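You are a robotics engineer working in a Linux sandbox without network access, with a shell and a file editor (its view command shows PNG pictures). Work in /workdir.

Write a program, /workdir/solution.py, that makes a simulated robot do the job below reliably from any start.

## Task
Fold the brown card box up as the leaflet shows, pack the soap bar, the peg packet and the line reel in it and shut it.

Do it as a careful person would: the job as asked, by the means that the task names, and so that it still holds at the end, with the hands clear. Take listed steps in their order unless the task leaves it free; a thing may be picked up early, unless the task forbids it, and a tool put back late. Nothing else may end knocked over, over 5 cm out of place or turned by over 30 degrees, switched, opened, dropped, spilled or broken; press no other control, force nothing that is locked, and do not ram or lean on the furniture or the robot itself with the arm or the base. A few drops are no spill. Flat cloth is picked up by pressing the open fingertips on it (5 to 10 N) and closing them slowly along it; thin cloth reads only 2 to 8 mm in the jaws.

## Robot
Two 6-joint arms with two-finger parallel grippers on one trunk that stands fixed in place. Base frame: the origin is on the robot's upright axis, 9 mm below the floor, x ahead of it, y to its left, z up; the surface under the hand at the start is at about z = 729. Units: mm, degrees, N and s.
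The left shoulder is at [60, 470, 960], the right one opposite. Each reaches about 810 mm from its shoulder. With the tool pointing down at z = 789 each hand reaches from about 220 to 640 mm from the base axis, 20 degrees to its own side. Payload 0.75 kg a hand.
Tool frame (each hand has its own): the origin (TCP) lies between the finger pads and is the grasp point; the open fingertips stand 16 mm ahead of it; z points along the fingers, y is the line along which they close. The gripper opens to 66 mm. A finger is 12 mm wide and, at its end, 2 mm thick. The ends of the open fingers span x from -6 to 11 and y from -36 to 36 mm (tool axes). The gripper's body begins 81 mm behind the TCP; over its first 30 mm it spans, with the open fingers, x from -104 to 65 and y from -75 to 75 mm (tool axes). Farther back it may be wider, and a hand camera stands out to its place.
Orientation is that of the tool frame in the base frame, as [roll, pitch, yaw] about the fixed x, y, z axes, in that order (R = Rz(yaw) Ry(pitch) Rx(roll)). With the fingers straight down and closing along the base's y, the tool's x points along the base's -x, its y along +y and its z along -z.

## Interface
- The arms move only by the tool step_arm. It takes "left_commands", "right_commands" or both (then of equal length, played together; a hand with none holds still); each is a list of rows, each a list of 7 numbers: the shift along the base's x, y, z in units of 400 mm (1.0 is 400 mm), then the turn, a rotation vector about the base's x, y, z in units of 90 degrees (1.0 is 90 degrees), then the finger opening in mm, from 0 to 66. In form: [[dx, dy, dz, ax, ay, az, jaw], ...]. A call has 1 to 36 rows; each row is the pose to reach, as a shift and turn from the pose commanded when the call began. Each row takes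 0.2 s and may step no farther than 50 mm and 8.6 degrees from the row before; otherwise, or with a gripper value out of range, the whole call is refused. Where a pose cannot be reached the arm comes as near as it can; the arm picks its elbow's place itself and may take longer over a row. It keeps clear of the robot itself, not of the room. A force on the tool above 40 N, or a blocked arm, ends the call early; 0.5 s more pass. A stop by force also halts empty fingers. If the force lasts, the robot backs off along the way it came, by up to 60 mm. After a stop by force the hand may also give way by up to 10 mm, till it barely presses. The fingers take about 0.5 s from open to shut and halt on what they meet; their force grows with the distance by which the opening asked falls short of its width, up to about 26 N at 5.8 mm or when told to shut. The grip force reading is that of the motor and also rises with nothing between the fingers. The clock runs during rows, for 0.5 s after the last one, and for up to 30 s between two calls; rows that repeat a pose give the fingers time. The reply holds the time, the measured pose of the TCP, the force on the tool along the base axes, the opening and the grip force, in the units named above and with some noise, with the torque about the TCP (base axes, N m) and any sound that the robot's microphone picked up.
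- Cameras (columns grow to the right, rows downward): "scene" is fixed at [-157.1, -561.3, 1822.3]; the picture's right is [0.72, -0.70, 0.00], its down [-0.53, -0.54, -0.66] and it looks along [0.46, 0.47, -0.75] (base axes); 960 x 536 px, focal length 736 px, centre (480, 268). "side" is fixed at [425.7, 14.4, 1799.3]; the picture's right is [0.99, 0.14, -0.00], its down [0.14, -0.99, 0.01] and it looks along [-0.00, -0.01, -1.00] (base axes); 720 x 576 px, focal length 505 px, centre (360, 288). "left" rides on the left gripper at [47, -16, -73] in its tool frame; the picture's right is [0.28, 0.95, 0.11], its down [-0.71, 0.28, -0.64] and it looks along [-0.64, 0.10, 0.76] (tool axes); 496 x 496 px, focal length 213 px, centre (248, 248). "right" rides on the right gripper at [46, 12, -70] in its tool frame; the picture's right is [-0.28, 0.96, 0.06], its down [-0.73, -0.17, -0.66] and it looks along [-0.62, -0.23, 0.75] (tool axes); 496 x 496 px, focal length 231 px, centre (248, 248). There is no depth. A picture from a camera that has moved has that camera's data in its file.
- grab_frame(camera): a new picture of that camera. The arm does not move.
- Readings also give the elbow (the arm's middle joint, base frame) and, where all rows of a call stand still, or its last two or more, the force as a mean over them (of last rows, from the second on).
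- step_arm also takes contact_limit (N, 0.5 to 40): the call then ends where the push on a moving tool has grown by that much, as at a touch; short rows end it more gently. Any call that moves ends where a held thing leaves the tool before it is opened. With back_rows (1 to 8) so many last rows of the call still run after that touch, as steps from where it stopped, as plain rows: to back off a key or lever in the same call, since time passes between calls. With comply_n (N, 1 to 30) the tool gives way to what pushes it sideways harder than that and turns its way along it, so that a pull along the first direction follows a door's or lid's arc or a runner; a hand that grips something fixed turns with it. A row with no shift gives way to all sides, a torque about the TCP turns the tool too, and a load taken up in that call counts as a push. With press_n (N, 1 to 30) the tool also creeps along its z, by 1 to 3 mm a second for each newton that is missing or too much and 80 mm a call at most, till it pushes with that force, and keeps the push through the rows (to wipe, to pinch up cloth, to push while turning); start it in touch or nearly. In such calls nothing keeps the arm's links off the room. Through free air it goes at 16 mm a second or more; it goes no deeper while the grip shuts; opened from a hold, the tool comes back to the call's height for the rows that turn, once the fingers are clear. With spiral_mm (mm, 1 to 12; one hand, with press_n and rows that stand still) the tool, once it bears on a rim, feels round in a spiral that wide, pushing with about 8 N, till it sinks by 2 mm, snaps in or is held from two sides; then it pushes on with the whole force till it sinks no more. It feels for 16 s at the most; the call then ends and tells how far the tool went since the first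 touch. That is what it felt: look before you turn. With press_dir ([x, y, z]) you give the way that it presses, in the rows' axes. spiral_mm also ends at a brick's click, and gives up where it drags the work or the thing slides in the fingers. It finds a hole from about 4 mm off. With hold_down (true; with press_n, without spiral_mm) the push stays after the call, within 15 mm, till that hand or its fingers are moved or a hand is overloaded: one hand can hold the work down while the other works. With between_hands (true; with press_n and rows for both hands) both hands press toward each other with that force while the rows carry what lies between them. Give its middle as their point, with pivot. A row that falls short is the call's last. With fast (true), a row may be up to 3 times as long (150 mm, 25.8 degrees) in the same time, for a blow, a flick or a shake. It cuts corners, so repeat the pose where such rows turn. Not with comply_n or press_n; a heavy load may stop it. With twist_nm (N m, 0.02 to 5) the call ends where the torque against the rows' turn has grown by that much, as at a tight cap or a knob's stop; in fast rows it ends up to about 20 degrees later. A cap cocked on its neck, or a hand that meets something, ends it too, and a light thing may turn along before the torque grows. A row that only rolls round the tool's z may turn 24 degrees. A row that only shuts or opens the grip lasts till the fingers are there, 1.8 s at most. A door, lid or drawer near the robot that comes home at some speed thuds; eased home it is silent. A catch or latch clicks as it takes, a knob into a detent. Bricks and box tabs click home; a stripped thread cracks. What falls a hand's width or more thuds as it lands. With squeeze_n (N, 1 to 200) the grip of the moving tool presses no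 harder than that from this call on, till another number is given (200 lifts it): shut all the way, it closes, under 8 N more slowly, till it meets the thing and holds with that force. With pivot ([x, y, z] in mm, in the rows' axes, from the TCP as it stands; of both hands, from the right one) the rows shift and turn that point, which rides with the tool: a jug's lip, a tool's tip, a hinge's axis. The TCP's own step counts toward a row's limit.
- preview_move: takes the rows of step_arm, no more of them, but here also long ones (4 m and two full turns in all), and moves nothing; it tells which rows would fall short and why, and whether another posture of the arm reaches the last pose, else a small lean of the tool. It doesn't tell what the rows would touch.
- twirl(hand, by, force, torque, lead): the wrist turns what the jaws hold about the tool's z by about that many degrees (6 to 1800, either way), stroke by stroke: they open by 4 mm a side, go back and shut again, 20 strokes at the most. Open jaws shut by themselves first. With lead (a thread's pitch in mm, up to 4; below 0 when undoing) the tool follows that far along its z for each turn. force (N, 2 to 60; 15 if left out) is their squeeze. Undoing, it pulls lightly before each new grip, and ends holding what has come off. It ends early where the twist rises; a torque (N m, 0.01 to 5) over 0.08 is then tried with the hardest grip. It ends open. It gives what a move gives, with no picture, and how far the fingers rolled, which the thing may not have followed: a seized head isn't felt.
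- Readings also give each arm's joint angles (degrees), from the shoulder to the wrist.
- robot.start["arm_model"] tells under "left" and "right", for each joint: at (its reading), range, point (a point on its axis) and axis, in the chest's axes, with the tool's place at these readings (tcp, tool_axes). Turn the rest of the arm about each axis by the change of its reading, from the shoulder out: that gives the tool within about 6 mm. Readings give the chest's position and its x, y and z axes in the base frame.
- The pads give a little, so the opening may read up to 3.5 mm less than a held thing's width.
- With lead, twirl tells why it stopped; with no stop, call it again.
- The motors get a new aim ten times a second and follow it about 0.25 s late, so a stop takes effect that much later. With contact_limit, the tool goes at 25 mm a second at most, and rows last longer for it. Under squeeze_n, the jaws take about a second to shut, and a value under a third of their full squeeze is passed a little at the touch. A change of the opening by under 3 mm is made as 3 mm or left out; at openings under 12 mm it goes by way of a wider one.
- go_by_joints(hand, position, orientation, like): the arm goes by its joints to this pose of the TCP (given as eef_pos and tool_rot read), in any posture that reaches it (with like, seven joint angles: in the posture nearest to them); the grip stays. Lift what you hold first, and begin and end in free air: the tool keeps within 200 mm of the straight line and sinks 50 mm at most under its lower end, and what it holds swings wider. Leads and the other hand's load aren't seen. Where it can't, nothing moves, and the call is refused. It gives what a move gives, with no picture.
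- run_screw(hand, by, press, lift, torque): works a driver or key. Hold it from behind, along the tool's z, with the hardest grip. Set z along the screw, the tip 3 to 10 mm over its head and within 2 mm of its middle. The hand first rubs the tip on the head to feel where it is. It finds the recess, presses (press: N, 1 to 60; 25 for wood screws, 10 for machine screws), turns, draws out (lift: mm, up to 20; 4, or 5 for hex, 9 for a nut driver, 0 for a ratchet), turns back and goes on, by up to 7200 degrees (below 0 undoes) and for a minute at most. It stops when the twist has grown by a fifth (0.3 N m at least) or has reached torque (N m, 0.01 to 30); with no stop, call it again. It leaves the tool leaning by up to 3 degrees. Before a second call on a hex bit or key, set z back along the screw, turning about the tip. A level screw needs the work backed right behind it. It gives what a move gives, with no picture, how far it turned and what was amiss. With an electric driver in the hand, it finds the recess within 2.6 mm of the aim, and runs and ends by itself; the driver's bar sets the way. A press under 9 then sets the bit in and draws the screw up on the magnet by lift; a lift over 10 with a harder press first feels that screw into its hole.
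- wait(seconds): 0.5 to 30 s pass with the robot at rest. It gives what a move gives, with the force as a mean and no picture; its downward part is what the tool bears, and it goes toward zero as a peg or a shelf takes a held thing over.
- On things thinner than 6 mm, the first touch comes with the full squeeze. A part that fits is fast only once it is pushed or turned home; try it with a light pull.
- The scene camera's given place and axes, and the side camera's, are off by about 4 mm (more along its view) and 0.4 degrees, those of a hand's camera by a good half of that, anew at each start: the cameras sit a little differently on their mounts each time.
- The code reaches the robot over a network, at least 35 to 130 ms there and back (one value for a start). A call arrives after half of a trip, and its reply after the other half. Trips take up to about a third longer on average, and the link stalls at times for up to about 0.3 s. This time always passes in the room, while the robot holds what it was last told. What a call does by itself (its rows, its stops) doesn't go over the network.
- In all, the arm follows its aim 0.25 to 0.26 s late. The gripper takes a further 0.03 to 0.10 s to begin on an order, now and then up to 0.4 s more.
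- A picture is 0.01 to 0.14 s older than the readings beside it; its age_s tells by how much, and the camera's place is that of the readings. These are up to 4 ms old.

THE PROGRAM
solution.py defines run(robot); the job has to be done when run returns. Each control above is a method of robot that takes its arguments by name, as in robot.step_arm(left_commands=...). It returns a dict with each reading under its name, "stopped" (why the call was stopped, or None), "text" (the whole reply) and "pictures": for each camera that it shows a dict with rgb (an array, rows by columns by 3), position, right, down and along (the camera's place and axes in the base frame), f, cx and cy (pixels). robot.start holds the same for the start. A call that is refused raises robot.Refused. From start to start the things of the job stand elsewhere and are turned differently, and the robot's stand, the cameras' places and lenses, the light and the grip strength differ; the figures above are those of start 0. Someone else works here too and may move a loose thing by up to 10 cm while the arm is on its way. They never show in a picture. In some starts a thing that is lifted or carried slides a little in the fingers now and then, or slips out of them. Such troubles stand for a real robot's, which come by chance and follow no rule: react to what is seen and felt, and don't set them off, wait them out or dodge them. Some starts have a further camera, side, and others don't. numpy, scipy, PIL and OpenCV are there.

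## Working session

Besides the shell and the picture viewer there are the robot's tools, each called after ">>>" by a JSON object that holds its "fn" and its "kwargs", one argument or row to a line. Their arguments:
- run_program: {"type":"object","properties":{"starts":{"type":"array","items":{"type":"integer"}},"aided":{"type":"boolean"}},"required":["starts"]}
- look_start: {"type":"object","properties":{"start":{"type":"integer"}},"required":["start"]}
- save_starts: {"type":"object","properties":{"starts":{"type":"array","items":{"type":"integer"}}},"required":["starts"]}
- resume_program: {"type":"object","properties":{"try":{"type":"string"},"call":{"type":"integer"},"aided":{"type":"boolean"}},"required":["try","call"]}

Start 0 reads:
t: 0.0
left_eef_pos: [346.3, 73.5, 991.2]
left_tool_rot: [179.4, -0.3, 180.0]
left_force: [0.0, 1.0, 0.2]
left_ft_torque: [0.01, -0.01, 0.0]
left_finger_gap: 66.0
left_grasp_force: 0.1
left_joint angles: [54.2, 27.5, 0.0, 63.9, 0.0, 89.3, 54.1]
left_elbow: [171.9, 315.1, 1197.9]
right_eef_pos: [366.6, -200.3, 1016.2]
right_tool_rot: [-179.7, -0.6, -179.9]
right_force: [-0.8, 0.3, -0.9]
right_ft_torque: [0.01, 0.01, 0.0]
right_finger_gap: 66.0
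right_grasp_force: 0.1
right_joint angles: [41.2, 10.2, 0.0, 85.2, 0.2, 85.2, 41.1]
right_elbow: [143.9, -396.2, 1245.0]
chest position: [0.0, 0.1, 960.1]
chest axes: [[1.0, 0.0, 0.0], [0.0, 1.0, 0.0], [0.0, 0.0, 1.0]]
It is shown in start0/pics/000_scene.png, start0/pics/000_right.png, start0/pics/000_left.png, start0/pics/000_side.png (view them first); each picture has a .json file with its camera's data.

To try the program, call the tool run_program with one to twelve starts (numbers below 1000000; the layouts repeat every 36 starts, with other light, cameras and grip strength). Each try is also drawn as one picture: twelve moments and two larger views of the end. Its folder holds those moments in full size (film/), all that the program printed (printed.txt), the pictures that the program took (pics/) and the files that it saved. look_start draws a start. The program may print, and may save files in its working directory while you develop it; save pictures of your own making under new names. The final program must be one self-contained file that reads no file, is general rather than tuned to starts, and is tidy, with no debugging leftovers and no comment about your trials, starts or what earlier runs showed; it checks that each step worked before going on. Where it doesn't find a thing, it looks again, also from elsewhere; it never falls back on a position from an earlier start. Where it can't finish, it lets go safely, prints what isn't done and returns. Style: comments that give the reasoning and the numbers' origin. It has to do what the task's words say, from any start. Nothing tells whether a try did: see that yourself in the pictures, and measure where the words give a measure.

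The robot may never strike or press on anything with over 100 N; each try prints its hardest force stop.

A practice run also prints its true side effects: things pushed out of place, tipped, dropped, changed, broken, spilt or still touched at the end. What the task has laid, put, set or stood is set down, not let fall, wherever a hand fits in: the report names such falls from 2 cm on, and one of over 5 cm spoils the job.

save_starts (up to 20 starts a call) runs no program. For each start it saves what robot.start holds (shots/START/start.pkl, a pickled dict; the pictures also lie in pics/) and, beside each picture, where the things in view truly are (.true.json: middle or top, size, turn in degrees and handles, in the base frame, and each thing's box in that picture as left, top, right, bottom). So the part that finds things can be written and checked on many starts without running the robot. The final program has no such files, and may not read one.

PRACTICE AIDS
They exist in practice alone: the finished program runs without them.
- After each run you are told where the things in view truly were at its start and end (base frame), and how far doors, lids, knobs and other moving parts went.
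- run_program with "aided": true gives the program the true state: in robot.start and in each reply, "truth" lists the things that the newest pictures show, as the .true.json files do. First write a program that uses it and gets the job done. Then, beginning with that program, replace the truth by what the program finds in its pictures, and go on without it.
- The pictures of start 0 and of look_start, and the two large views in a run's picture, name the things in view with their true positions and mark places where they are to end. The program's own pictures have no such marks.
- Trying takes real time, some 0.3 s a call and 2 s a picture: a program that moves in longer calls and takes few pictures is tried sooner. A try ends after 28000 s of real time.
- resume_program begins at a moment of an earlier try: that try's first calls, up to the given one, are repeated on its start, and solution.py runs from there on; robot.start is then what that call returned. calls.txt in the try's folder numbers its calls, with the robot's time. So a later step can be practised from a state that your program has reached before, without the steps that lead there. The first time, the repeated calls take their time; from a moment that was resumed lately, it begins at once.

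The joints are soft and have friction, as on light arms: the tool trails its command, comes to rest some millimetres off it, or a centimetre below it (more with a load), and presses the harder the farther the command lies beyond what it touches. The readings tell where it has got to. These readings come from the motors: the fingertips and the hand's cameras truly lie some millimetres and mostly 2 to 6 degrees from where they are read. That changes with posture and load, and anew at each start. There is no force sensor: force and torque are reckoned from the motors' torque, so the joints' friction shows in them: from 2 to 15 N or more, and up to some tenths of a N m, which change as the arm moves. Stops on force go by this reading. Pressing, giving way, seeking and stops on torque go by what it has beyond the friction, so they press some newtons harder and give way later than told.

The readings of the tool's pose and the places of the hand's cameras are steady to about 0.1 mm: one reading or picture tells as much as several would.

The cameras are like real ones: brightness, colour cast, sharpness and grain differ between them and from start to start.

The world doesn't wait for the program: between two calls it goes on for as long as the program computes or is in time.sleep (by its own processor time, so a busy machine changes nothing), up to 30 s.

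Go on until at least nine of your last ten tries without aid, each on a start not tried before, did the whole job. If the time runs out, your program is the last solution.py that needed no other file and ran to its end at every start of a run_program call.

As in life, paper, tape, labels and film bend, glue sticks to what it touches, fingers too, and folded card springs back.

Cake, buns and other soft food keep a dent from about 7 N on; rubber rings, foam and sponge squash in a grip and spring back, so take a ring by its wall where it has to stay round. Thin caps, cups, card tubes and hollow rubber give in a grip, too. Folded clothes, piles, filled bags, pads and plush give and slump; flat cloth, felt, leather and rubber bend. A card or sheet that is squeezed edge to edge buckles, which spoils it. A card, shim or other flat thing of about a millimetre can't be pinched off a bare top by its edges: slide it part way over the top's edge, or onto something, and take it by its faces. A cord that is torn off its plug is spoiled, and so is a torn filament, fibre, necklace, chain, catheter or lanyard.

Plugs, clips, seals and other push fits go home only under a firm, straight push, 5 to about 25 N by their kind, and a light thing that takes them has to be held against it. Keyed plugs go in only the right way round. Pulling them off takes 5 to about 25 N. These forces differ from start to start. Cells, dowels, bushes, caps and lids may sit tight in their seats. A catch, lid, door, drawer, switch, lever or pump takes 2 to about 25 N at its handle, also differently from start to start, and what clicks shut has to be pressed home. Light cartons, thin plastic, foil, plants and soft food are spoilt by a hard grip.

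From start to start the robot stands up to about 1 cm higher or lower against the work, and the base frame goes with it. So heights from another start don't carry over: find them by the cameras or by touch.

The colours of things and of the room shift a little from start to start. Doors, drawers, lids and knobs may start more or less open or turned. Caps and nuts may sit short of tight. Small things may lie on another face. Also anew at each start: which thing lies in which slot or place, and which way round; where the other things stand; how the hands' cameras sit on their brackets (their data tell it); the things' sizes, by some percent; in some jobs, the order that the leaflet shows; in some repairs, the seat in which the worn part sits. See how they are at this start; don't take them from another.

```bash
cd /workdir; ls -laR . | head -50; for f in start0/pics/*.json; do echo $f; cat $f; echo; done; nproc; free -g
```

```text
.:
total 16
drwxr-xr-x  4 agent agent 4096 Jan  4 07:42 .
drwxr-xr-x 22 root  root  4096 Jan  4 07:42 ..
drwxr-xr-x  2 agent agent 4096 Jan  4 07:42 pics
drwxr-xr-x  3 agent agent 4096 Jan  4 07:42 start0

./pics:
total 8
drwxr-xr-x 2 agent agent 4096 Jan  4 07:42 .
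drwxr-xr-x 4 agent agent 4096 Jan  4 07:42 ..

./start0:
total 12
drwxr-xr-x 3 agent agent 4096 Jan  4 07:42 .
drwxr-xr-x 4 agent agent 4096 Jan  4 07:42 ..
drwxr-xr-x 2 agent agent 4096 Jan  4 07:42 pics

./start0/pics:
total 1936
drwxr-xr-x 2 agent agent   4096 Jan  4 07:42 .
drwxr-xr-x 3 agent agent   4096 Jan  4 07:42 ..
-rw-r--r-- 1 agent agent    196 Jan  1  1970 000_left.json
-rw-r--r-- 1 agent agent 393594 Jan  1  1970 000_left.png
-rw-r--r-- 1 agent agent    197 Jan  1  1970 000_right.json
-rw-r--r-- 1 agent agent 318460 Jan  1  1970 000_right.png
-rw-r--r-- 1 agent agent    198 Jan  1  1970 000_scene.json
-rw-r--r-- 1 agent agent 722611 Jan  1  1970 000_scene.png
-rw-r--r-- 1 agent agent    193 Jan  1  1970 000_side.json
-rw-r--r-- 1 agent agent 512289 Jan  1  1970 000_side.png
start0/pics/000_left.json
{"position": [299.8, 56.5, 1064.4], "right": [-0.2799, 0.9552, -0.0962], "down": [0.7159, 0.2744, 0.6421], "along": [0.6397, 0.1109, -0.7606], "f": 213.3, "cx": 248.0, "cy": 248.0, "age_s": 0.032}
start0/pics/000_right.json
{"position": [322.1, -187.4, 1087.5], "right": [0.2831, 0.9563, -0.0728], "down": [0.7401, -0.1696, 0.6507], "along": [0.61, -0.2381, -0.7558], "f": 231.2, "cx": 248.0, "cy": 248.0, "age_s": 0.044}
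start0/pics/000_scene.json
{"position": [-157.1, -561.3, 1822.3], "right": [0.7158, -0.6983, 0.0], "down": [-0.5252, -0.5385, -0.6589], "along": [0.4601, 0.4717, -0.7522], "f": 736.3, "cx": 480.0, "cy": 268.0, "age_s": 0.096}
start0/pics/000_side.json
{"position": [425.7, 14.4, 1799.3], "right": [0.9902, 0.1395, -0.0029], "down": [0.1396, -0.9902, 0.006], "along": [-0.0021, -0.0063, -1.0], "f": 505.0, "cx": 360.0, "cy": 288.0, "age_s": 0.08}
2
               total        used        free      shared  buff/cache   available
Mem:               3           0           3           0           0           3
Swap:              0           0           0
```

View /workdir/start0/pics/000_scene.png

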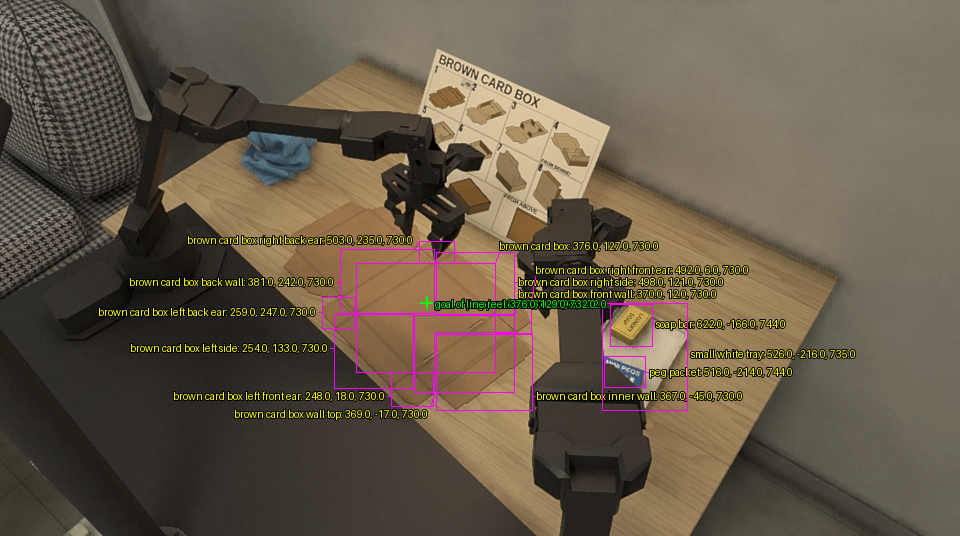

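View /workdir/start0/pics/000_side.png

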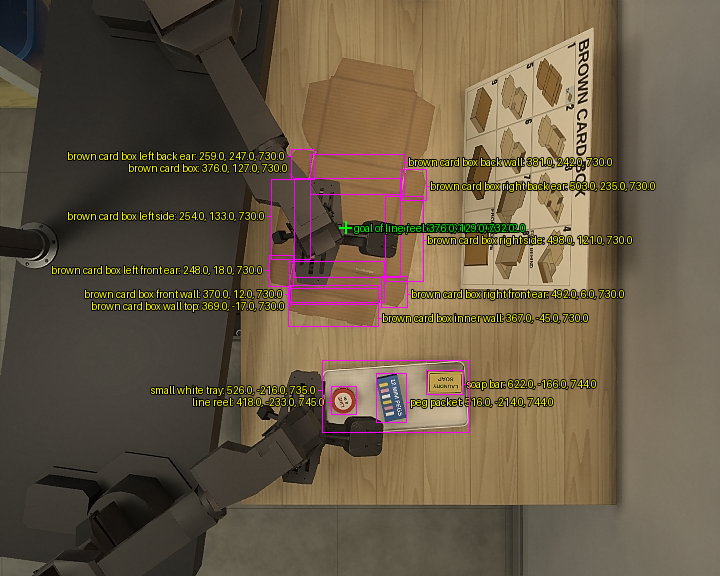

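View /workdir/start0/pics/000_left.png

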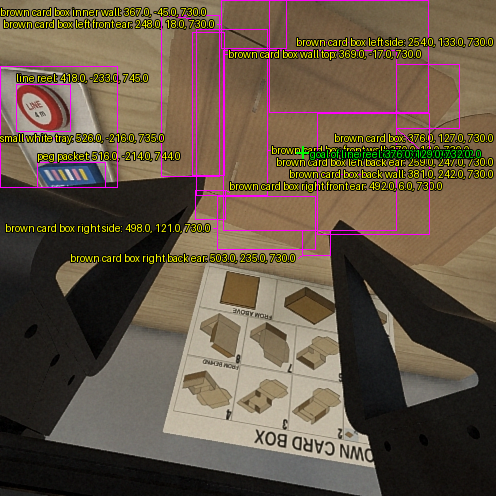

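View /workdir/start0/pics/000_right.png

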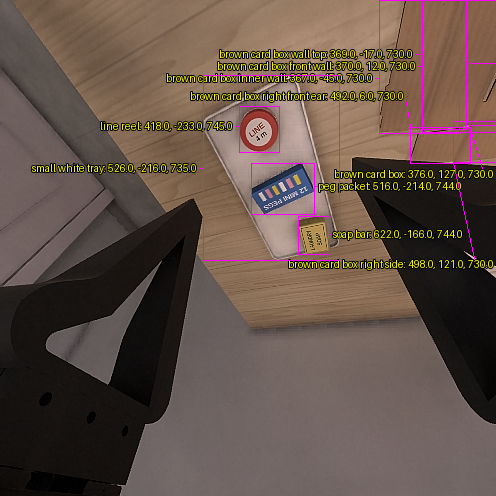

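>>> {"fn": "save_starts", "kwargs": {
  "starts": [0,1,2,3,4,5,6,7,8,9,10,11,12,13,14,15,16,17,18,19]
}}

```text
shots/0: start.pkl, pics/000_scene.true.json, pics/000_right.true.json, pics/000_left.true.json, pics/000_side.true.json
shots/1: start.pkl, pics/000_scene.true.json, pics/000_right.true.json, pics/000_left.true.json, pics/000_side.true.json
shots/2: start.pkl, pics/000_scene.true.json, pics/000_right.true.json, pics/000_left.true.json, pics/000_side.true.json
shots/3: start.pkl, pics/000_scene.true.json, pics/000_right.true.json, pics/000_left.true.json, pics/000_side.true.json
shots/4: start.pkl, pics/000_scene.true.json, pics/000_right.true.json, pics/000_left.true.json, pics/000_side.true.json
shots/5: start.pkl, pics/000_scene.true.json, pics/000_right.true.json, pics/000_left.true.json, pics/000_side.true.json
shots/6: start.pkl, pics/000_scene.true.json, pics/000_right.true.json, pics/000_left.true.json, pics/000_side.true.json
shots/7: start.pkl, pics/000_scene.true.json, pics/000_right.true.json, pics/000_left.true.json, pics/000_side.true.json
shots/8: start.pkl, pics/000_scene.true.json, pics/000_right.true.json, pics/000_left.true.json, pics/000_side.true.json
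shots/9: start.pkl, pics/000_scene.true.json, pics/000_right.true.json, pics/000_left.true.json, pics/000_side.true.json
shots/10: start.pkl, pics/000_scene.true.json, pics/000_right.true.json, pics/000_left.true.json, pics/000_side.true.json
shots/11: start.pkl, pics/000_scene.true.json, pics/000_right.true.json, pics/000_left.true.json, pics/000_side.true.json
shots/12: start.pkl, pics/000_scene.true.json, pics/000_right.true.json, pics/000_left.true.json, pics/000_side.true.json
shots/13: start.pkl, pics/000_scene.true.json, pics/000_right.true.json, pics/000_left.true.json, pics/000_side.true.json
shots/14: start.pkl, pics/000_scene.true.json, pics/000_right.true.json, pics/000_left.true.json, pics/000_side.true.json
shots/15: start.pkl, pics/000_scene.true.json, pics/000_right.true.json, pics/000_left.true.json, pics/000_side.true.json
shots/16: start.pkl, pics/000_scene.true.json, pics/000_right.true.json, pics/000_left.true.json, pics/000_side.true.json
shots/17: start.pkl, pics/000_scene.true.json, pics/000_right.true.json, pics/000_left.true.json, pics/000_side.true.json
shots/18: start.pkl, pics/000_scene.true.json, pics/000_right.true.json, pics/000_left.true.json, pics/000_side.true.json
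shots/19: start.pkl, pics/000_scene.true.json, pics/000_right.true.json, pics/000_left.true.json, pics/000_side.true.json
```

>>> {"fn": "save_starts", "kwargs": {
  "starts": [20,21,22,23,24,25,26,27,28,29,30,31,32,33,34,35]
}}

```text
shots/20: start.pkl, pics/000_scene.true.json, pics/000_right.true.json, pics/000_left.true.json, pics/000_side.true.json
shots/21: start.pkl, pics/000_scene.true.json, pics/000_right.true.json, pics/000_left.true.json, pics/000_side.true.json
shots/22: start.pkl, pics/000_scene.true.json, pics/000_right.true.json, pics/000_left.true.json, pics/000_side.true.json
shots/23: start.pkl, pics/000_scene.true.json, pics/000_right.true.json, pics/000_left.true.json, pics/000_side.true.json
shots/24: start.pkl, pics/000_scene.true.json, pics/000_right.true.json, pics/000_left.true.json, pics/000_side.true.json
shots/25: start.pkl, pics/000_scene.true.json, pics/000_right.true.json, pics/000_left.true.json, pics/000_side.true.json
shots/26: start.pkl, pics/000_scene.true.json, pics/000_right.true.json, pics/000_left.true.json, pics/000_side.true.json
shots/27: start.pkl, pics/000_scene.true.json, pics/000_right.true.json, pics/000_left.true.json, pics/000_side.true.json
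shots/28: start.pkl, pics/000_scene.true.json, pics/000_right.true.json, pics/000_left.true.json, pics/000_side.true.json
shots/29: start.pkl, pics/000_scene.true.json, pics/000_right.true.json, pics/000_left.true.json, pics/000_side.true.json
shots/30: start.pkl, pics/000_scene.true.json, pics/000_right.true.json, pics/000_left.true.json, pics/000_side.true.json
shots/31: start.pkl, pics/000_scene.true.json, pics/000_right.true.json, pics/000_left.true.json, pics/000_side.true.json
shots/32: start.pkl, pics/000_scene.true.json, pics/000_right.true.json, pics/000_left.true.json, pics/000_side.true.json
shots/33: start.pkl, pics/000_scene.true.json, pics/000_right.true.json, pics/000_left.true.json, pics/000_side.true.json
shots/34: start.pkl, pics/000_scene.true.json, pics/000_right.true.json, pics/000_left.true.json, pics/000_side.true.json
shots/35: start.pkl, pics/000_scene.true.json, pics/000_right.true.json, pics/000_left.true.json, pics/000_side.true.json
```

```bash
cd /workdir; ls shots/0 shots/0/pics; cat shots/0/pics/000_side.true.json; python3 -c "
import pickle
d=pickle.load(open('shots/0/start.pkl','rb'))
for k,v in d.items():
    if k=='pictures':
        for c,p in v.items(): print(c,{a:(b if a!='rgb' else b.shape) for a,b in p.items()})
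    else: print(k,v)
"; python3 -V; pip list 2>/dev/null
```

```text
shots/0:
pics
start.pkl

shots/0/pics:
000_left.json
000_left.png
000_left.true.json
000_right.json
000_right.png
000_right.true.json
000_scene.json
000_scene.png
000_scene.true.json
000_side.json
000_side.png
000_side.true.json
{"time_s": 0.0, "things": [{"name": "brown card box", "centre": [376.0, 127.0, 730.0], "size": [193.0, 178.0, 3.0], "yaw": -3.0, "tilt": 0, "foot_top_z": [729.0, 732.0], "box": [294, 178, 400, 277]}, {"name": "soap bar", "centre": [622.0, -166.0, 744.0], "size": [74.0, 46.0, 23.0], "yaw": -173.0, "tilt": 0, "foot_top_z": [733.0, 756.0], "box": [426, 370, 463, 394]}, {"name": "brown card box inside", "top": [376.0, 129.0, 732.0], "size": [166.0, 141.0], "yaw": -3.0}, {"name": "peg packet", "centre": [516.0, -214.0, 744.0], "size": [91.0, 45.0, 22.0], "yaw": -70.0, "tilt": 0, "foot_top_z": [733.0, 754.0], "box": [376, 373, 406, 422]}, {"name": "line reel", "centre": [418.0, -233.0, 745.0], "size": [52.0, 52.0, 23.0], "yaw": 117.0, "tilt": 0, "foot_top_z": [733.0, 756.0], "box": [331, 386, 356, 414]}, {"name": "brown card box front wall", "centre": [370.0, 12.0, 730.0], "moves": "turns", "axis": [-1.0, 0.05, 0.0], "pivot": [371.0, 38.0, 730.0], "now": -0.0, "shut_open": [90.0, 0.0], "box": [289, 261, 384, 302]}, {"name": "brown card box wall top", "centre": [369.0, -17.0, 730.0], "moves": "turns", "axis": [-1.0, 0.05, 0.0], "pivot": [369.0, -13.0, 730.0], "now": -0.0, "shut_open": [90.0, 0.0], "box": [291, 285, 378, 304]}, {"name": "brown card box left side", "centre": [254.0, 133.0, 730.0], "moves": "turns", "axis": [0.05, 1.0, 0.0], "pivot": [279.0, 132.0, 730.0], "now": 0.0, "shut_open": [90.0, 0.0], "box": [271, 179, 310, 259]}, {"name": "brown card box left front ear", "centre":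 [248.0, 18.0, 730.0], "handles": [[257.0, -5.0, 730.0]], "moves": "turns", "axis": [-1.0, 0.05, 0.0], "pivot": [249.0, 47.0, 730.0], "now": -0.0, "shut_open": [90.0, 0.0], "box": [269, 255, 293, 286]}, {"name": "brown card box inner wall", "centre": [367.0, -45.0, 730.0], "handles": [[366.0, -62.0, 730.0]], "moves": "turns", "axis": [-1.0, 0.05, 0.0], "pivot": [368.0, -20.0, 730.0], "now": -0.0, "shut_open": [90.0, 0.0], "box": [288, 288, 378, 326]}, {"name": "brown card box right side", "centre": [498.0, 121.0, 730.0], "moves": "turns", "axis": [-0.05, -1.0, 0.0], "pivot": [472.0, 122.0, 730.0], "now": 0.0, "shut_open": [90.0, 0.0], "box": [385, 196, 423, 281]}, {"name": "brown card box right front ear", "centre": [492.0, 6.0, 730.0], "handles": [[486.0, -16.0, 730.0]], "moves": "turns", "axis": [-1.0, 0.05, 0.0], "pivot": [494.0, 35.0, 730.0], "now": -0.0, "shut_open": [90.0, 0.0], "box": [381, 276, 407, 307]}, {"name": "brown card box back wall", "centre": [381.0, 242.0, 730.0], "moves": "turns", "axis": [1.0, -0.05, 0.0], "pivot": [380.0, 216.0, 730.0], "now": -0.0, "shut_open": [90.0, 0.0], "box": [310, 154, 404, 194]}, {"name": "small white tray", "centre": [526.0, -216.0, 735.0], "size": [138.0, 302.0, 12.0], "yaw": 102.0, "tilt": 0, "foot_top_z": [729.0, 741.0], "box": [322, 360, 469, 432]}, {"name": "brown card box left back ear", "centre": [259.0, 247.0, 730.0], "handles": [[271.0, 269.0, 730.0]], "moves": "turns", "axis": [1.0, -0.05, 0.0], "pivot": [257.0, 219.0, 730.0], "now": 0.0, "shut_open": [90.0, 0.0], "box": [291, 149, 314, 179]}, {"name": "brown card box right back ear", "centre": [503.0, 235.0, 730.0], "handles": [[500.0, 257.0, 730.0]], "moves": "turns", "axis": [1.0, -0.05, 0.0], "pivot": [502.0, 207.0, 730.0], "now": 0.0, "shut_open": [90.0, 0.0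], "box": [401, 169, 426, 200]}]}stopped None
text t: 0.0
left_eef_pos: [346.3, 73.5, 991.2]
left_tool_rot: [179.4, -0.3, 180.0]
left_force: [0.0, 1.0, 0.2]
left_ft_torque: [0.01, -0.01, 0.0]
left_finger_gap: 66.0
left_grasp_force: 0.1
left_joint angles: [54.2, 27.5, 0.0, 63.9, 0.0, 89.3, 54.1]
left_elbow: [171.9, 315.1, 1197.9]
right_eef_pos: [366.6, -200.3, 1016.2]
right_tool_rot: [-179.7, -0.6, -179.9]
right_force: [-0.8, 0.3, -0.9]
right_ft_torque: [0.01, 0.01, 0.0]
right_finger_gap: 66.0
right_grasp_force: 0.1
right_joint angles: [41.2, 10.2, 0.0, 85.2, 0.2, 85.2, 41.1]
right_elbow: [143.9, -396.2, 1245.0]
chest position: [0.0, 0.1, 960.1]
chest axes: [[1.0, 0.0, 0.0], [0.0, 1.0, 0.0], [0.0, 0.0, 1.0]]
t 0.0
left_eef_pos [346.3, 73.5, 991.2]
left_tool_rot [179.4, -0.3, 180.0]
left_force [0.0, 1.0, 0.2]
left_ft_torque [0.01, -0.01, 0.0]
left_finger_gap 66.0
left_grasp_force 0.1
left_joint angles [54.2, 27.5, 0.0, 63.9, 0.0, 89.3, 54.1]
left_elbow [171.9, 315.1, 1197.9]
right_eef_pos [366.6, -200.3, 1016.2]
right_tool_rot [-179.7, -0.6, -179.9]
right_force [-0.8, 0.3, -0.9]
right_ft_torque [0.01, 0.01, 0.0]
right_finger_gap 66.0
right_grasp_force 0.1
right_joint angles [41.2, 10.2, 0.0, 85.2, 0.2, 85.2, 41.1]
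right_elbow [143.9, -396.2, 1245.0]
chest position [0.0, 0.1, 960.1]
chest axes [[1.0, 0.0, 0.0], [0.0, 1.0, 0.0], [0.0, 0.0, 1.0]]
scene {'position': array([-157.1, -561.3, 1822.3]), 'right': array([ 0.7158, -0.6983,  0.    ]), 'down': array([-0.5252, -0.5385, -0.6589]), 'along': array([ 0.4601,  0.4717, -0.7522]), 'f': 736.3, 'cx': 480.0, 'cy': 268.0, 'age_s': 0.096, 'rgb': (536, 960, 3)}
right {'position': array([ 322.1, -187.4, 1087.5]), 'right': array([ 0.2831,  0.9563, -0.0728]), 'down': array([ 0.7401, -0.1696,  0.6507]), 'along': array([ 0.61  , -0.2381, -0.7558]), 'f': 231.2, 'cx': 248.0, 'cy': 248.0, 'age_s': 0.044, 'rgb': (496, 496, 3)}
left {'position': array([ 299.8,   56.5, 1064.4]), 'right': array([-0.2799,  0.9552, -0.0962]), 'down': array([0.7159, 0.2744, 0.6421]), 'along': array([ 0.6397,  0.1109, -0.7606]), 'f': 213.3, 'cx': 248.0, 'cy': 248.0, 'age_s': 0.032, 'rgb': (496, 496, 3)}
side {'position': array([ 425.7,   14.4, 1799.3]), 'right': array([ 0.9902,  0.1395, -0.0029]), 'down': array([ 0.1396, -0.9902,  0.006 ]), 'along': array([-0.0021, -0.0063, -1.    ]), 'f': 505.0, 'cx': 360.0, 'cy': 288.0, 'age_s': 0.08, 'rgb': (576, 720, 3)}
arm_model {'left': {'at': [54.16, 27.54, 0.0, 63.88, -0.01, 89.25, 54.11], 'range': [[-175.0, 175.0], [-104.0, 70.0], [0.0, 0.0], [2.0, 178.0], [-175.0, 175.0], [-105.0, 126.0], [-175.0, 175.0]], 'point': [[60.0, 470.0, -48.0], [60.0, 470.0, 0.0], [60.0, 470.0, 0.0], [172.1, 314.7, 238.5], [289.2, 152.6, 233.5], [347.7, 71.6, 231.0], [347.0, 72.6, 126.3]], 'axis': [[0.0, 0.0, -1.0], [0.8107, 0.5855, 0.0], [0.0, 0.0, 0.0], [0.8107, 0.5855, 0.0], [-0.5853, 0.8104, 0.0249], [0.8107, 0.5855, 0.0001], [0.0069, -0.0097, 0.9999]], 'slides': [False, False, False, False, False, False, False], 'tcp': [346.4, 73.5, 31.3], 'tool_axes':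 [[-1.0, 0.0001, 0.0061], [0.0002, 1.0, 0.0097], [-0.0061, 0.0097, -0.9999]]}, 'right': {'at': [41.24, 10.25, 0.0, 85.25, 0.18, 85.17, 41.12], 'range': [[-175.0, 175.0], [-104.0, 70.0], [0.0, 0.0], [2.0, 178.0], [-175.0, 175.0], [-105.0, 126.0], [-175.0, 175.0]], 'point': [[60.0, -470.0, -48.1], [60.0, -470.0, 0.0], [60.0, -470.0, 0.0], [144.2, -396.2, 284.6], [293.9, -265.0, 265.5], [368.8, -199.4, 255.9], [367.6, -199.9, 151.1]], 'axis': [[0.0, 0.0, 1.0], [-0.6592, 0.752, 0.0], [0.0, 0.0, 0.0], [-0.6592, 0.752, 0.0], [0.7486, 0.6561, -0.0958], [-0.6589, 0.7522, 0.0031], [-0.0108, -0.0054, -0.9999]], 'slides': [False, False, False, False, False, False, False], 'tcp': [366.7, -200.4, 56.1], 'tool_axes': [[-0.9999, -0.001, 0.0101], [-0.001, 1.0, -0.0054], [-0.0101, -0.0054, -0.9999]]}}
Python 3.13.15
```

View /workdir/shots/0/pics/000_scene.png

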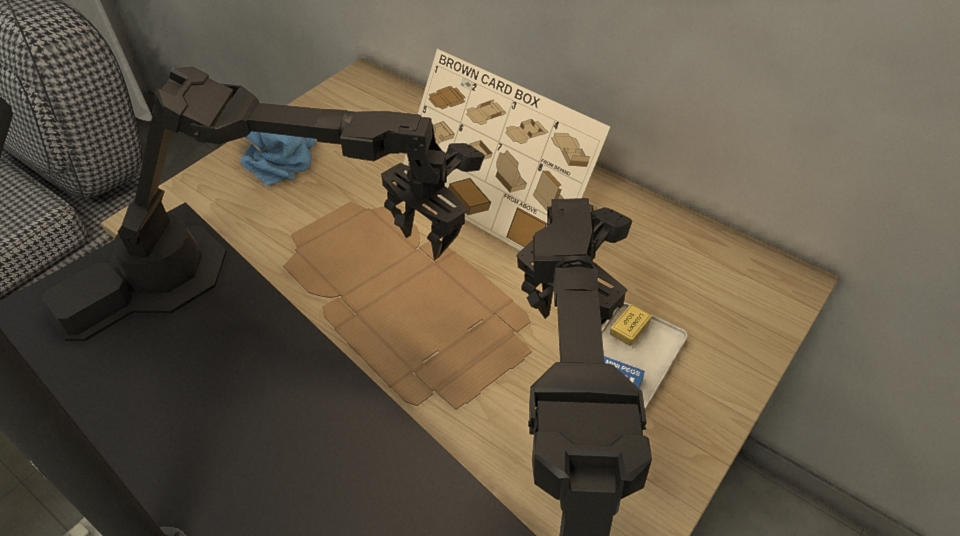

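```bash
cd /workdir; mkdir -p v; cat > mont.py <<'E'
import sys
from PIL import Image, ImageDraw
def mont(files, out, cols, w, labels=None, crop=None):
    ims=[]
    for i,f in enumerate(files):
        im=Image.open(f).convert('RGB') if isinstance(f,str) else f
        if crop: im=im.crop(crop)
        im=im.resize((w,int(im.height*w/im.width)),Image.LANCZOS)
        if labels: ImageDraw.Draw(im).text((3,3),str(labels[i]),fill=(255,255,0))
        ims.append(im)
    h=max(i.height for i in ims); rows=(len(ims)+cols-1)//cols
    M=Image.new('RGB',(w*cols,h*rows))
    for i,im in enumerate(ims): M.paste(im,((i%cols)*w,(i//cols)*h))
    M.save(out)
E
python3 -c "
from mont import *
import os
mont([f'shots/{i}/pics/000_scene.png' for i in range(16)],'v/a.png',4,480,list(range(16)))
print([os.path.exists(f'shots/{i}/pics/000_side.png') for i in range(36)])
"
python3 - <<'E'
import json,glob,pickle
for i in range(36):
    T={}
    for f in glob.glob(f'/workdir/shots/{i}/pics/*.true.json'):
        for t in json.load(open(f))['things']: T[t['name']]=t
    d=pickle.load(open(f'/workdir/shots/{i}/start.pkl','rb'))
    b=T['brown card box']; tr=T.get('small white tray',{})
    print(i,b['centre'],b['size'],b['yaw'],'tray',tr.get('centre'),tr.get('yaw'),list(d['pictures'].keys())[3:],[k for k in T if not k.startswith('brown') and k not in('soap bar','peg packet','line reel','small white tray')])
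E
python3 -c "
import json
for t in json.load(open('/workdir/shots/0/pics/000_scene.true.json'))['things']: print(t)"
```

```text
[True, True, True, True, True, True, True, True, True, True, True, True, True, True, True, True, True, True, True, True, True, True, True, True, True, True, True, True, True, True, True, True, True, True, True, True]
0 [376.0, 127.0, 730.0] [193.0, 178.0, 3.0] -3.0 tray [526.0, -216.0, 735.0] 102.0 ['side'] []
1 [383.0, 274.0, 712.0] [193.0, 178.0, 3.0] 31.0 tray [430.0, -88.0, 717.0] -158.0 ['side'] ['card box leaflet']
2 [342.0, 149.0, 713.0] [193.0, 178.0, 3.0] 28.0 tray [393.0, -239.0, 718.0] -6.0 ['side'] []
3 [420.0, 123.0, 728.0] [193.0, 178.0, 3.0] 5.0 tray None None ['side'] []
4 [383.0, 296.0, 724.0] [193.0, 178.0, 3.0] -21.0 tray [429.0, -103.0, 729.0] 176.0 ['side'] ['card box leaflet']
5 [402.0, 184.0, 729.0] [193.0, 178.0, 3.0] 3.0 tray [454.0, -173.0, 734.0] 87.0 ['side'] []
6 [458.0, 218.0, 713.0] [193.0, 178.0, 3.0] -5.0 tray [388.0, -113.0, 718.0] -129.0 ['side'] []
7 [421.0, 205.0, 731.0] [193.0, 178.0, 3.0] -13.0 tray [370.0, -114.0, 736.0] -90.0 ['side'] []
8 [313.0, 20.0, 723.0] [193.0, 178.0, 3.0] 0.0 tray [359.0, -400.0, 728.0] -119.0 ['side'] []
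9 [373.0, 315.0, 731.0] [193.0, 178.0, 3.0] -11.0 tray [406.0, -71.0, 736.0] -70.0 ['side'] []
10 [291.0, 177.0, 725.0] [193.0, 178.0, 3.0] 9.0 tray [397.0, -127.0, 730.0] -74.0 ['side'] []
11 [386.0, 85.0, 715.0] [193.0, 178.0, 3.0] -14.0 tray [567.0, -215.0, 720.0] -45.0 ['side'] []
12 [441.0, 279.0, 718.0] [193.0, 178.0, 3.0] -12.0 tray [419.0, -96.0, 723.0] 173.0 ['side'] []
13 [458.0, 194.0, 713.0] [193.0, 178.0, 3.0] -12.0 tray [448.0, -206.0, 718.0] 62.0 ['side'] []
14 [330.0, 235.0, 728.0] [193.0, 178.0, 3.0] 8.0 tray [443.0, -88.0, 733.0] 79.0 ['side'] []
15 [424.0, 99.0, 716.0] [193.0, 178.0, 3.0] -9.0 tray [450.0, -228.0, 721.0] -74.0 ['side'] []
16 [395.0, 200.0, 726.0] [193.0, 178.0, 3.0] 8.0 tray [451.0, -111.0, 731.0] 97.0 ['side'] []
17 [438.0, 178.0, 727.0] [193.0, 178.0, 3.0] -17.0 tray None None ['side'] []
18 [392.0, 46.0, 720.0] [193.0, 178.0, 3.0] -4.0 tray [406.0, -248.0, 725.0] -103.0 ['side'] []
19 [434.0, 165.0, 721.0] [193.0, 178.0, 3.0] 31.0 tray [423.0, -134.0, 726.0] -111.0 ['side'] []
20 [327.0, 81.0, 718.0] [193.0, 178.0, 3.0] 3.0 tray [429.0, -272.0, 723.0] -170.0 ['side'] []
21 [398.0, 237.0, 727.0] [193.0, 178.0, 3.0] -16.0 tray [338.0, -129.0, 732.0] -6.0 ['side'] []
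22 [450.0, 240.0, 726.0] [193.0, 178.0, 3.0] -12.0 tray [333.0, -107.0, 730.0] -125.0 ['side'] []
23 [426.0, 134.0, 715.0] [193.0, 178.0, 3.0] -9.0 tray [371.0, -249.0, 721.0] -102.0 ['side'] []
24 [438.0, 88.0, 729.0] [193.0, 178.0, 3.0] -1.0 tray [518.0, -191.0, 734.0] -89.0 ['side'] []
25 [407.0, 176.0, 726.0] [193.0, 178.0, 3.0] -14.0 tray [365.0, -235.0, 731.0] 25.0 ['side'] []
26 [412.0, 63.0, 725.0] [193.0, 178.0, 3.0] -13.0 tray [475.0, -260.0, 730.0] 85.0 ['side'] []
27 [365.0, 287.0, 718.0] [193.0, 178.0, 3.0] 2.0 tray [440.0, -166.0, 723.0] -159.0 ['side'] []
28 [324.0, 174.0, 730.0] [193.0, 178.0, 3.0] -10.0 tray [478.0, -121.0, 735.0] -95.0 ['side'] []
29 [369.0, 87.0, 728.0] [193.0, 178.0, 3.0] -23.0 tray [507.0, -160.0, 733.0] -72.0 ['side'] []
30 [283.0, 244.0, 726.0] [193.0, 178.0, 3.0] -2.0 tray [483.0, -41.0, 731.0] 122.0 ['side'] ['card box leaflet']
31 [424.0, 177.0, 712.0] [193.0, 178.0, 3.0] 21.0 tray None None ['side'] []
32 [377.0, 124.0, 721.0] [193.0, 178.0, 3.0] -19.0 tray [437.0, -165.0, 726.0] -63.0 ['side'] []
33 [349.0, -1.0, 712.0] [193.0, 178.0, 3.0] -5.0 tray [353.0, -302.0, 718.0] 90.0 ['side'] []
34 [270.0, 252.0, 724.0] [193.0, 178.0, 3.0] -6.0 tray [453.0, -104.0, 729.0] -56.0 ['side'] ['card box leaflet']
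35 [302.0, 177.0, 718.0] [193.0, 178.0, 3.0] 10.0 tray [380.0, -201.0, 723.0] -87.0 ['side'] []
{'name': 'brown card box', 'centre': [376.0, 127.0, 730.0], 'size': [193.0, 178.0, 3.0], 'yaw': -3.0, 'tilt': 0, 'foot_top_z': [729.0, 732.0], 'box': [356, 263, 495, 372]}
{'name': 'soap bar', 'centre': [622.0, -166.0, 744.0], 'size': [74.0, 46.0, 23.0], 'yaw': -173.0, 'tilt': 0, 'foot_top_z': [733.0, 756.0], 'box': [610, 304, 652, 346]}
{'name': 'brown card box inside', 'top': [376.0, 129.0, 732.0], 'size': [166.0, 141.0], 'yaw': -3.0}
{'name': 'peg packet', 'centre': [516.0, -214.0, 744.0], 'size': [91.0, 45.0, 22.0], 'yaw': -70.0, 'tilt': 0, 'foot_top_z': [733.0, 754.0], 'box': [604, 356, 645, 387]}
{'name': 'line reel', 'centre': [418.0, -233.0, 745.0], 'size': [52.0, 52.0, 23.0], 'yaw': 117.0, 'tilt': 0, 'foot_top_z': [733.0, 756.0]}
{'name': 'brown card box front wall', 'centre': [370.0, 12.0, 730.0], 'moves': 'turns', 'axis': [-1.0, 0.05, 0.0], 'pivot': [371.0, 38.0, 730.0], 'now': -0.0, 'shut_open': [90.0, 0.0], 'box': [414, 315, 514, 392]}
{'name': 'brown card box wall top', 'centre': [369.0, -17.0, 730.0], 'moves': 'turns', 'axis': [-1.0, 0.05, 0.0], 'pivot': [369.0, -13.0, 730.0], 'now': -0.0, 'shut_open': [90.0, 0.0], 'box': [434, 332, 514, 392]}
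{'name': 'brown card box left side', 'centre': [254.0, 133.0, 730.0], 'moves': 'turns', 'axis': [0.05, 1.0, 0.0], 'pivot': [279.0, 132.0, 730.0], 'now': 0.0, 'shut_open': [90.0, 0.0], 'box': [334, 314, 413, 388]}
{'name': 'brown card box left front ear', 'centre': [248.0, 18.0, 730.0], 'handles': [[257.0, -5.0, 730.0]], 'moves': 'turns', 'axis': [-1.0, 0.05, 0.0], 'pivot': [249.0, 47.0, 730.0], 'now': -0.0, 'shut_open': [90.0, 0.0], 'box': [391, 372, 433, 406]}
{'name': 'brown card box inner wall', 'centre': [367.0, -45.0, 730.0], 'handles': [[366.0, -62.0, 730.0]], 'moves': 'turns', 'axis': [-1.0, 0.05, 0.0], 'pivot': [368.0, -20.0, 730.0], 'now': -0.0, 'shut_open': [90.0, 0.0], 'box': [436, 334, 532, 410]}
{'name': 'brown card box right side', 'centre': [498.0, 121.0, 730.0], 'moves': 'turns', 'axis': [-0.05, -1.0, 0.0], 'pivot': [472.0, 122.0, 730.0], 'now': 0.0, 'shut_open': [90.0, 0.0], 'box': [436, 252, 514, 314]}
{'name': 'brown card box right front ear', 'centre': [492.0, 6.0, 730.0], 'handles': [[486.0, -16.0, 730.0]], 'moves': 'turns', 'axis': [-1.0, 0.05, 0.0], 'pivot': [494.0, 35.0, 730.0], 'now': -0.0, 'shut_open': [90.0, 0.0], 'box': [495, 301, 531, 333]}
{'name': 'brown card box back wall', 'centre': [381.0, 242.0, 730.0], 'moves': 'turns', 'axis': [1.0, -0.05, 0.0], 'pivot': [380.0, 216.0, 730.0], 'now': -0.0, 'shut_open': [90.0, 0.0], 'box': [340, 249, 434, 313]}
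{'name': 'small white tray', 'centre': [526.0, -216.0, 735.0], 'size': [138.0, 302.0, 12.0], 'yaw': 102.0, 'tilt': 0, 'foot_top_z': [729.0, 741.0], 'box': [602, 303, 687, 410]}
{'name': 'brown card box left back ear', 'centre': [259.0, 247.0, 730.0], 'handles': [[271.0, 269.0, 730.0]], 'moves': 'turns', 'axis': [1.0, -0.05, 0.0], 'pivot': [257.0, 219.0, 730.0], 'now': 0.0, 'shut_open': [90.0, 0.0], 'box': [322, 297, 355, 328]}
{'name': 'brown card box right back ear', 'centre': [503.0, 235.0, 730.0], 'handles': [[500.0, 257.0, 730.0]], 'moves': 'turns', 'axis': [1.0, -0.05, 0.0], 'pivot': [502.0, 207.0, 730.0], 'now': 0.0, 'shut_open': [90.0, 0.0], 'box': [419, 241, 454, 263]}
```

View /workdir/v/a.png

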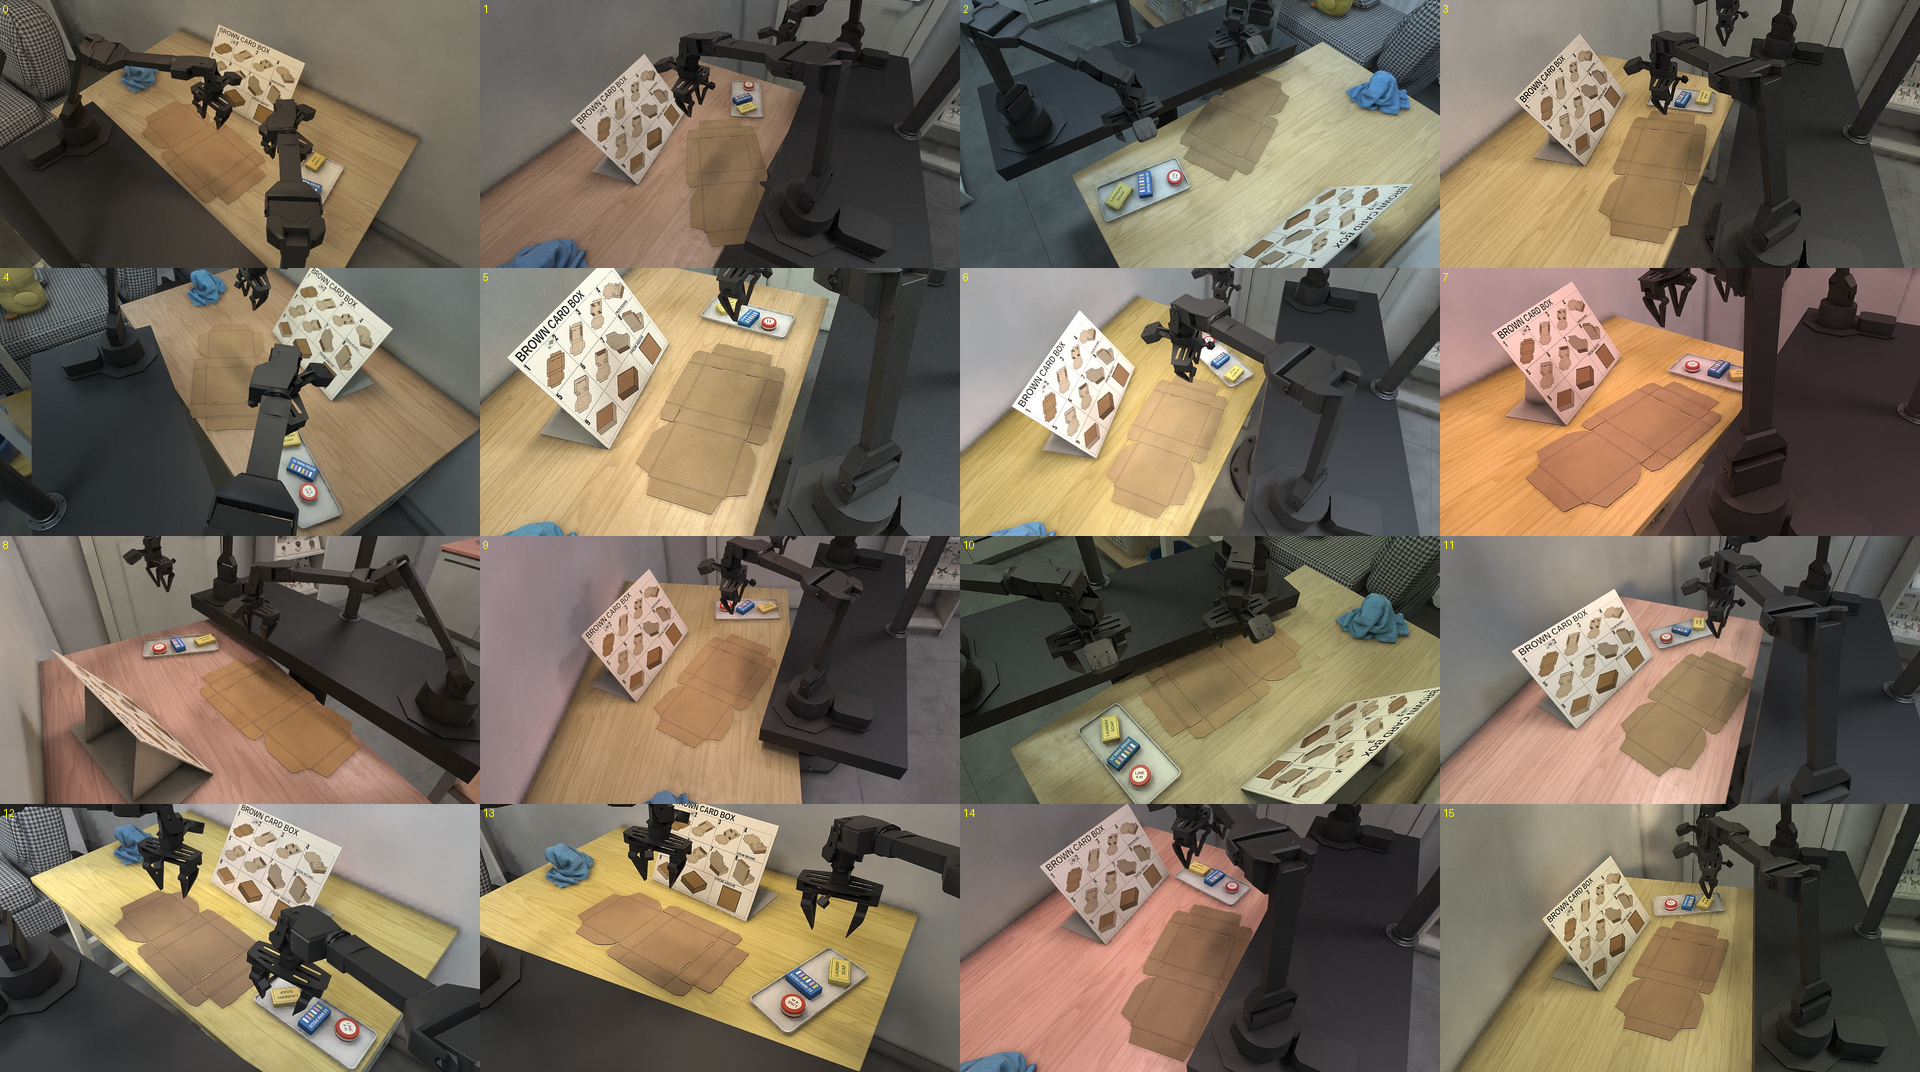

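```bash
cd /workdir; python3 -c "
from mont import *
mont([f'shots/{i}/pics/000_side.png' for i in range(20)],'v/a.png',5,384,list(range(20)))
im=Image.open('shots/5/pics/000_scene.png').crop((30,0,400,380)).resize((1110,1140),Image.LANCZOS).rotate(-42,Image.BICUBIC); im.save('v/b.png')
"
python3 - <<'E'
import json,glob,pickle
T={}
for i in range(36):
    for f in glob.glob(f'/workdir/shots/{i}/pics/*.true.json'):
        for t in json.load(open(f))['things']: T[t['name']]=(i,t)
for k in T: print(k, T[k] if 'leaf' in k or 'lid' in k else '')
E
```

```text
brown card box 
soap bar 
brown card box inside 
peg packet 
line reel 
brown card box front wall 
brown card box wall top 
brown card box left side 
brown card box left front ear 
brown card box inner wall 
brown card box right side 
brown card box right front ear 
brown card box back wall 
small white tray 
brown card box left back ear 
brown card box right back ear 
card box leaflet (34, {'name': 'card box leaflet', 'centre': [742.0, 209.0, 855.0], 'size': [420.0, 193.0, 265.0], 'yaw': -85.0, 'tilt': 0, 'foot_top_z': [723.0, 988.0], 'box': [0, 248, 279, 481]})
brown card box right lid wing (34, {'name': 'brown card box right lid wing', 'centre': [405.0, 467.0, 724.0], 'handles': [[421.0, 477.0, 724.0]], 'moves': 'turns', 'axis': [-0.11, -0.99, 0.0], 'pivot': [385.0, 466.0, 724.0], 'now': 0.0, 'shut_open': [90.0, 0.0], 'box': [302, 92, 402, 160]})
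brown card box lid (34, {'name': 'brown card box lid', 'centre': [293.0, 475.0, 724.0], 'moves': 'turns', 'axis': [0.99, -0.11, 0.0], 'pivot': [284.0, 391.0, 724.0], 'now': 0.0, 'shut_open': [90.0, 0.0], 'box': [300, 0, 494, 136]})
brown card box left lid wing (24, {'name': 'brown card box left lid wing', 'centre': [331.0, 318.0, 729.0], 'handles': [[316.0, 330.0, 729.0]], 'moves': 'turns', 'axis': [0.02, 1.0, 0.0], 'pivot': [351.0, 314.0, 729.0], 'now': 0.0, 'shut_open': [90.0, 0.0], 'box': [340, 129, 434, 178]})
```

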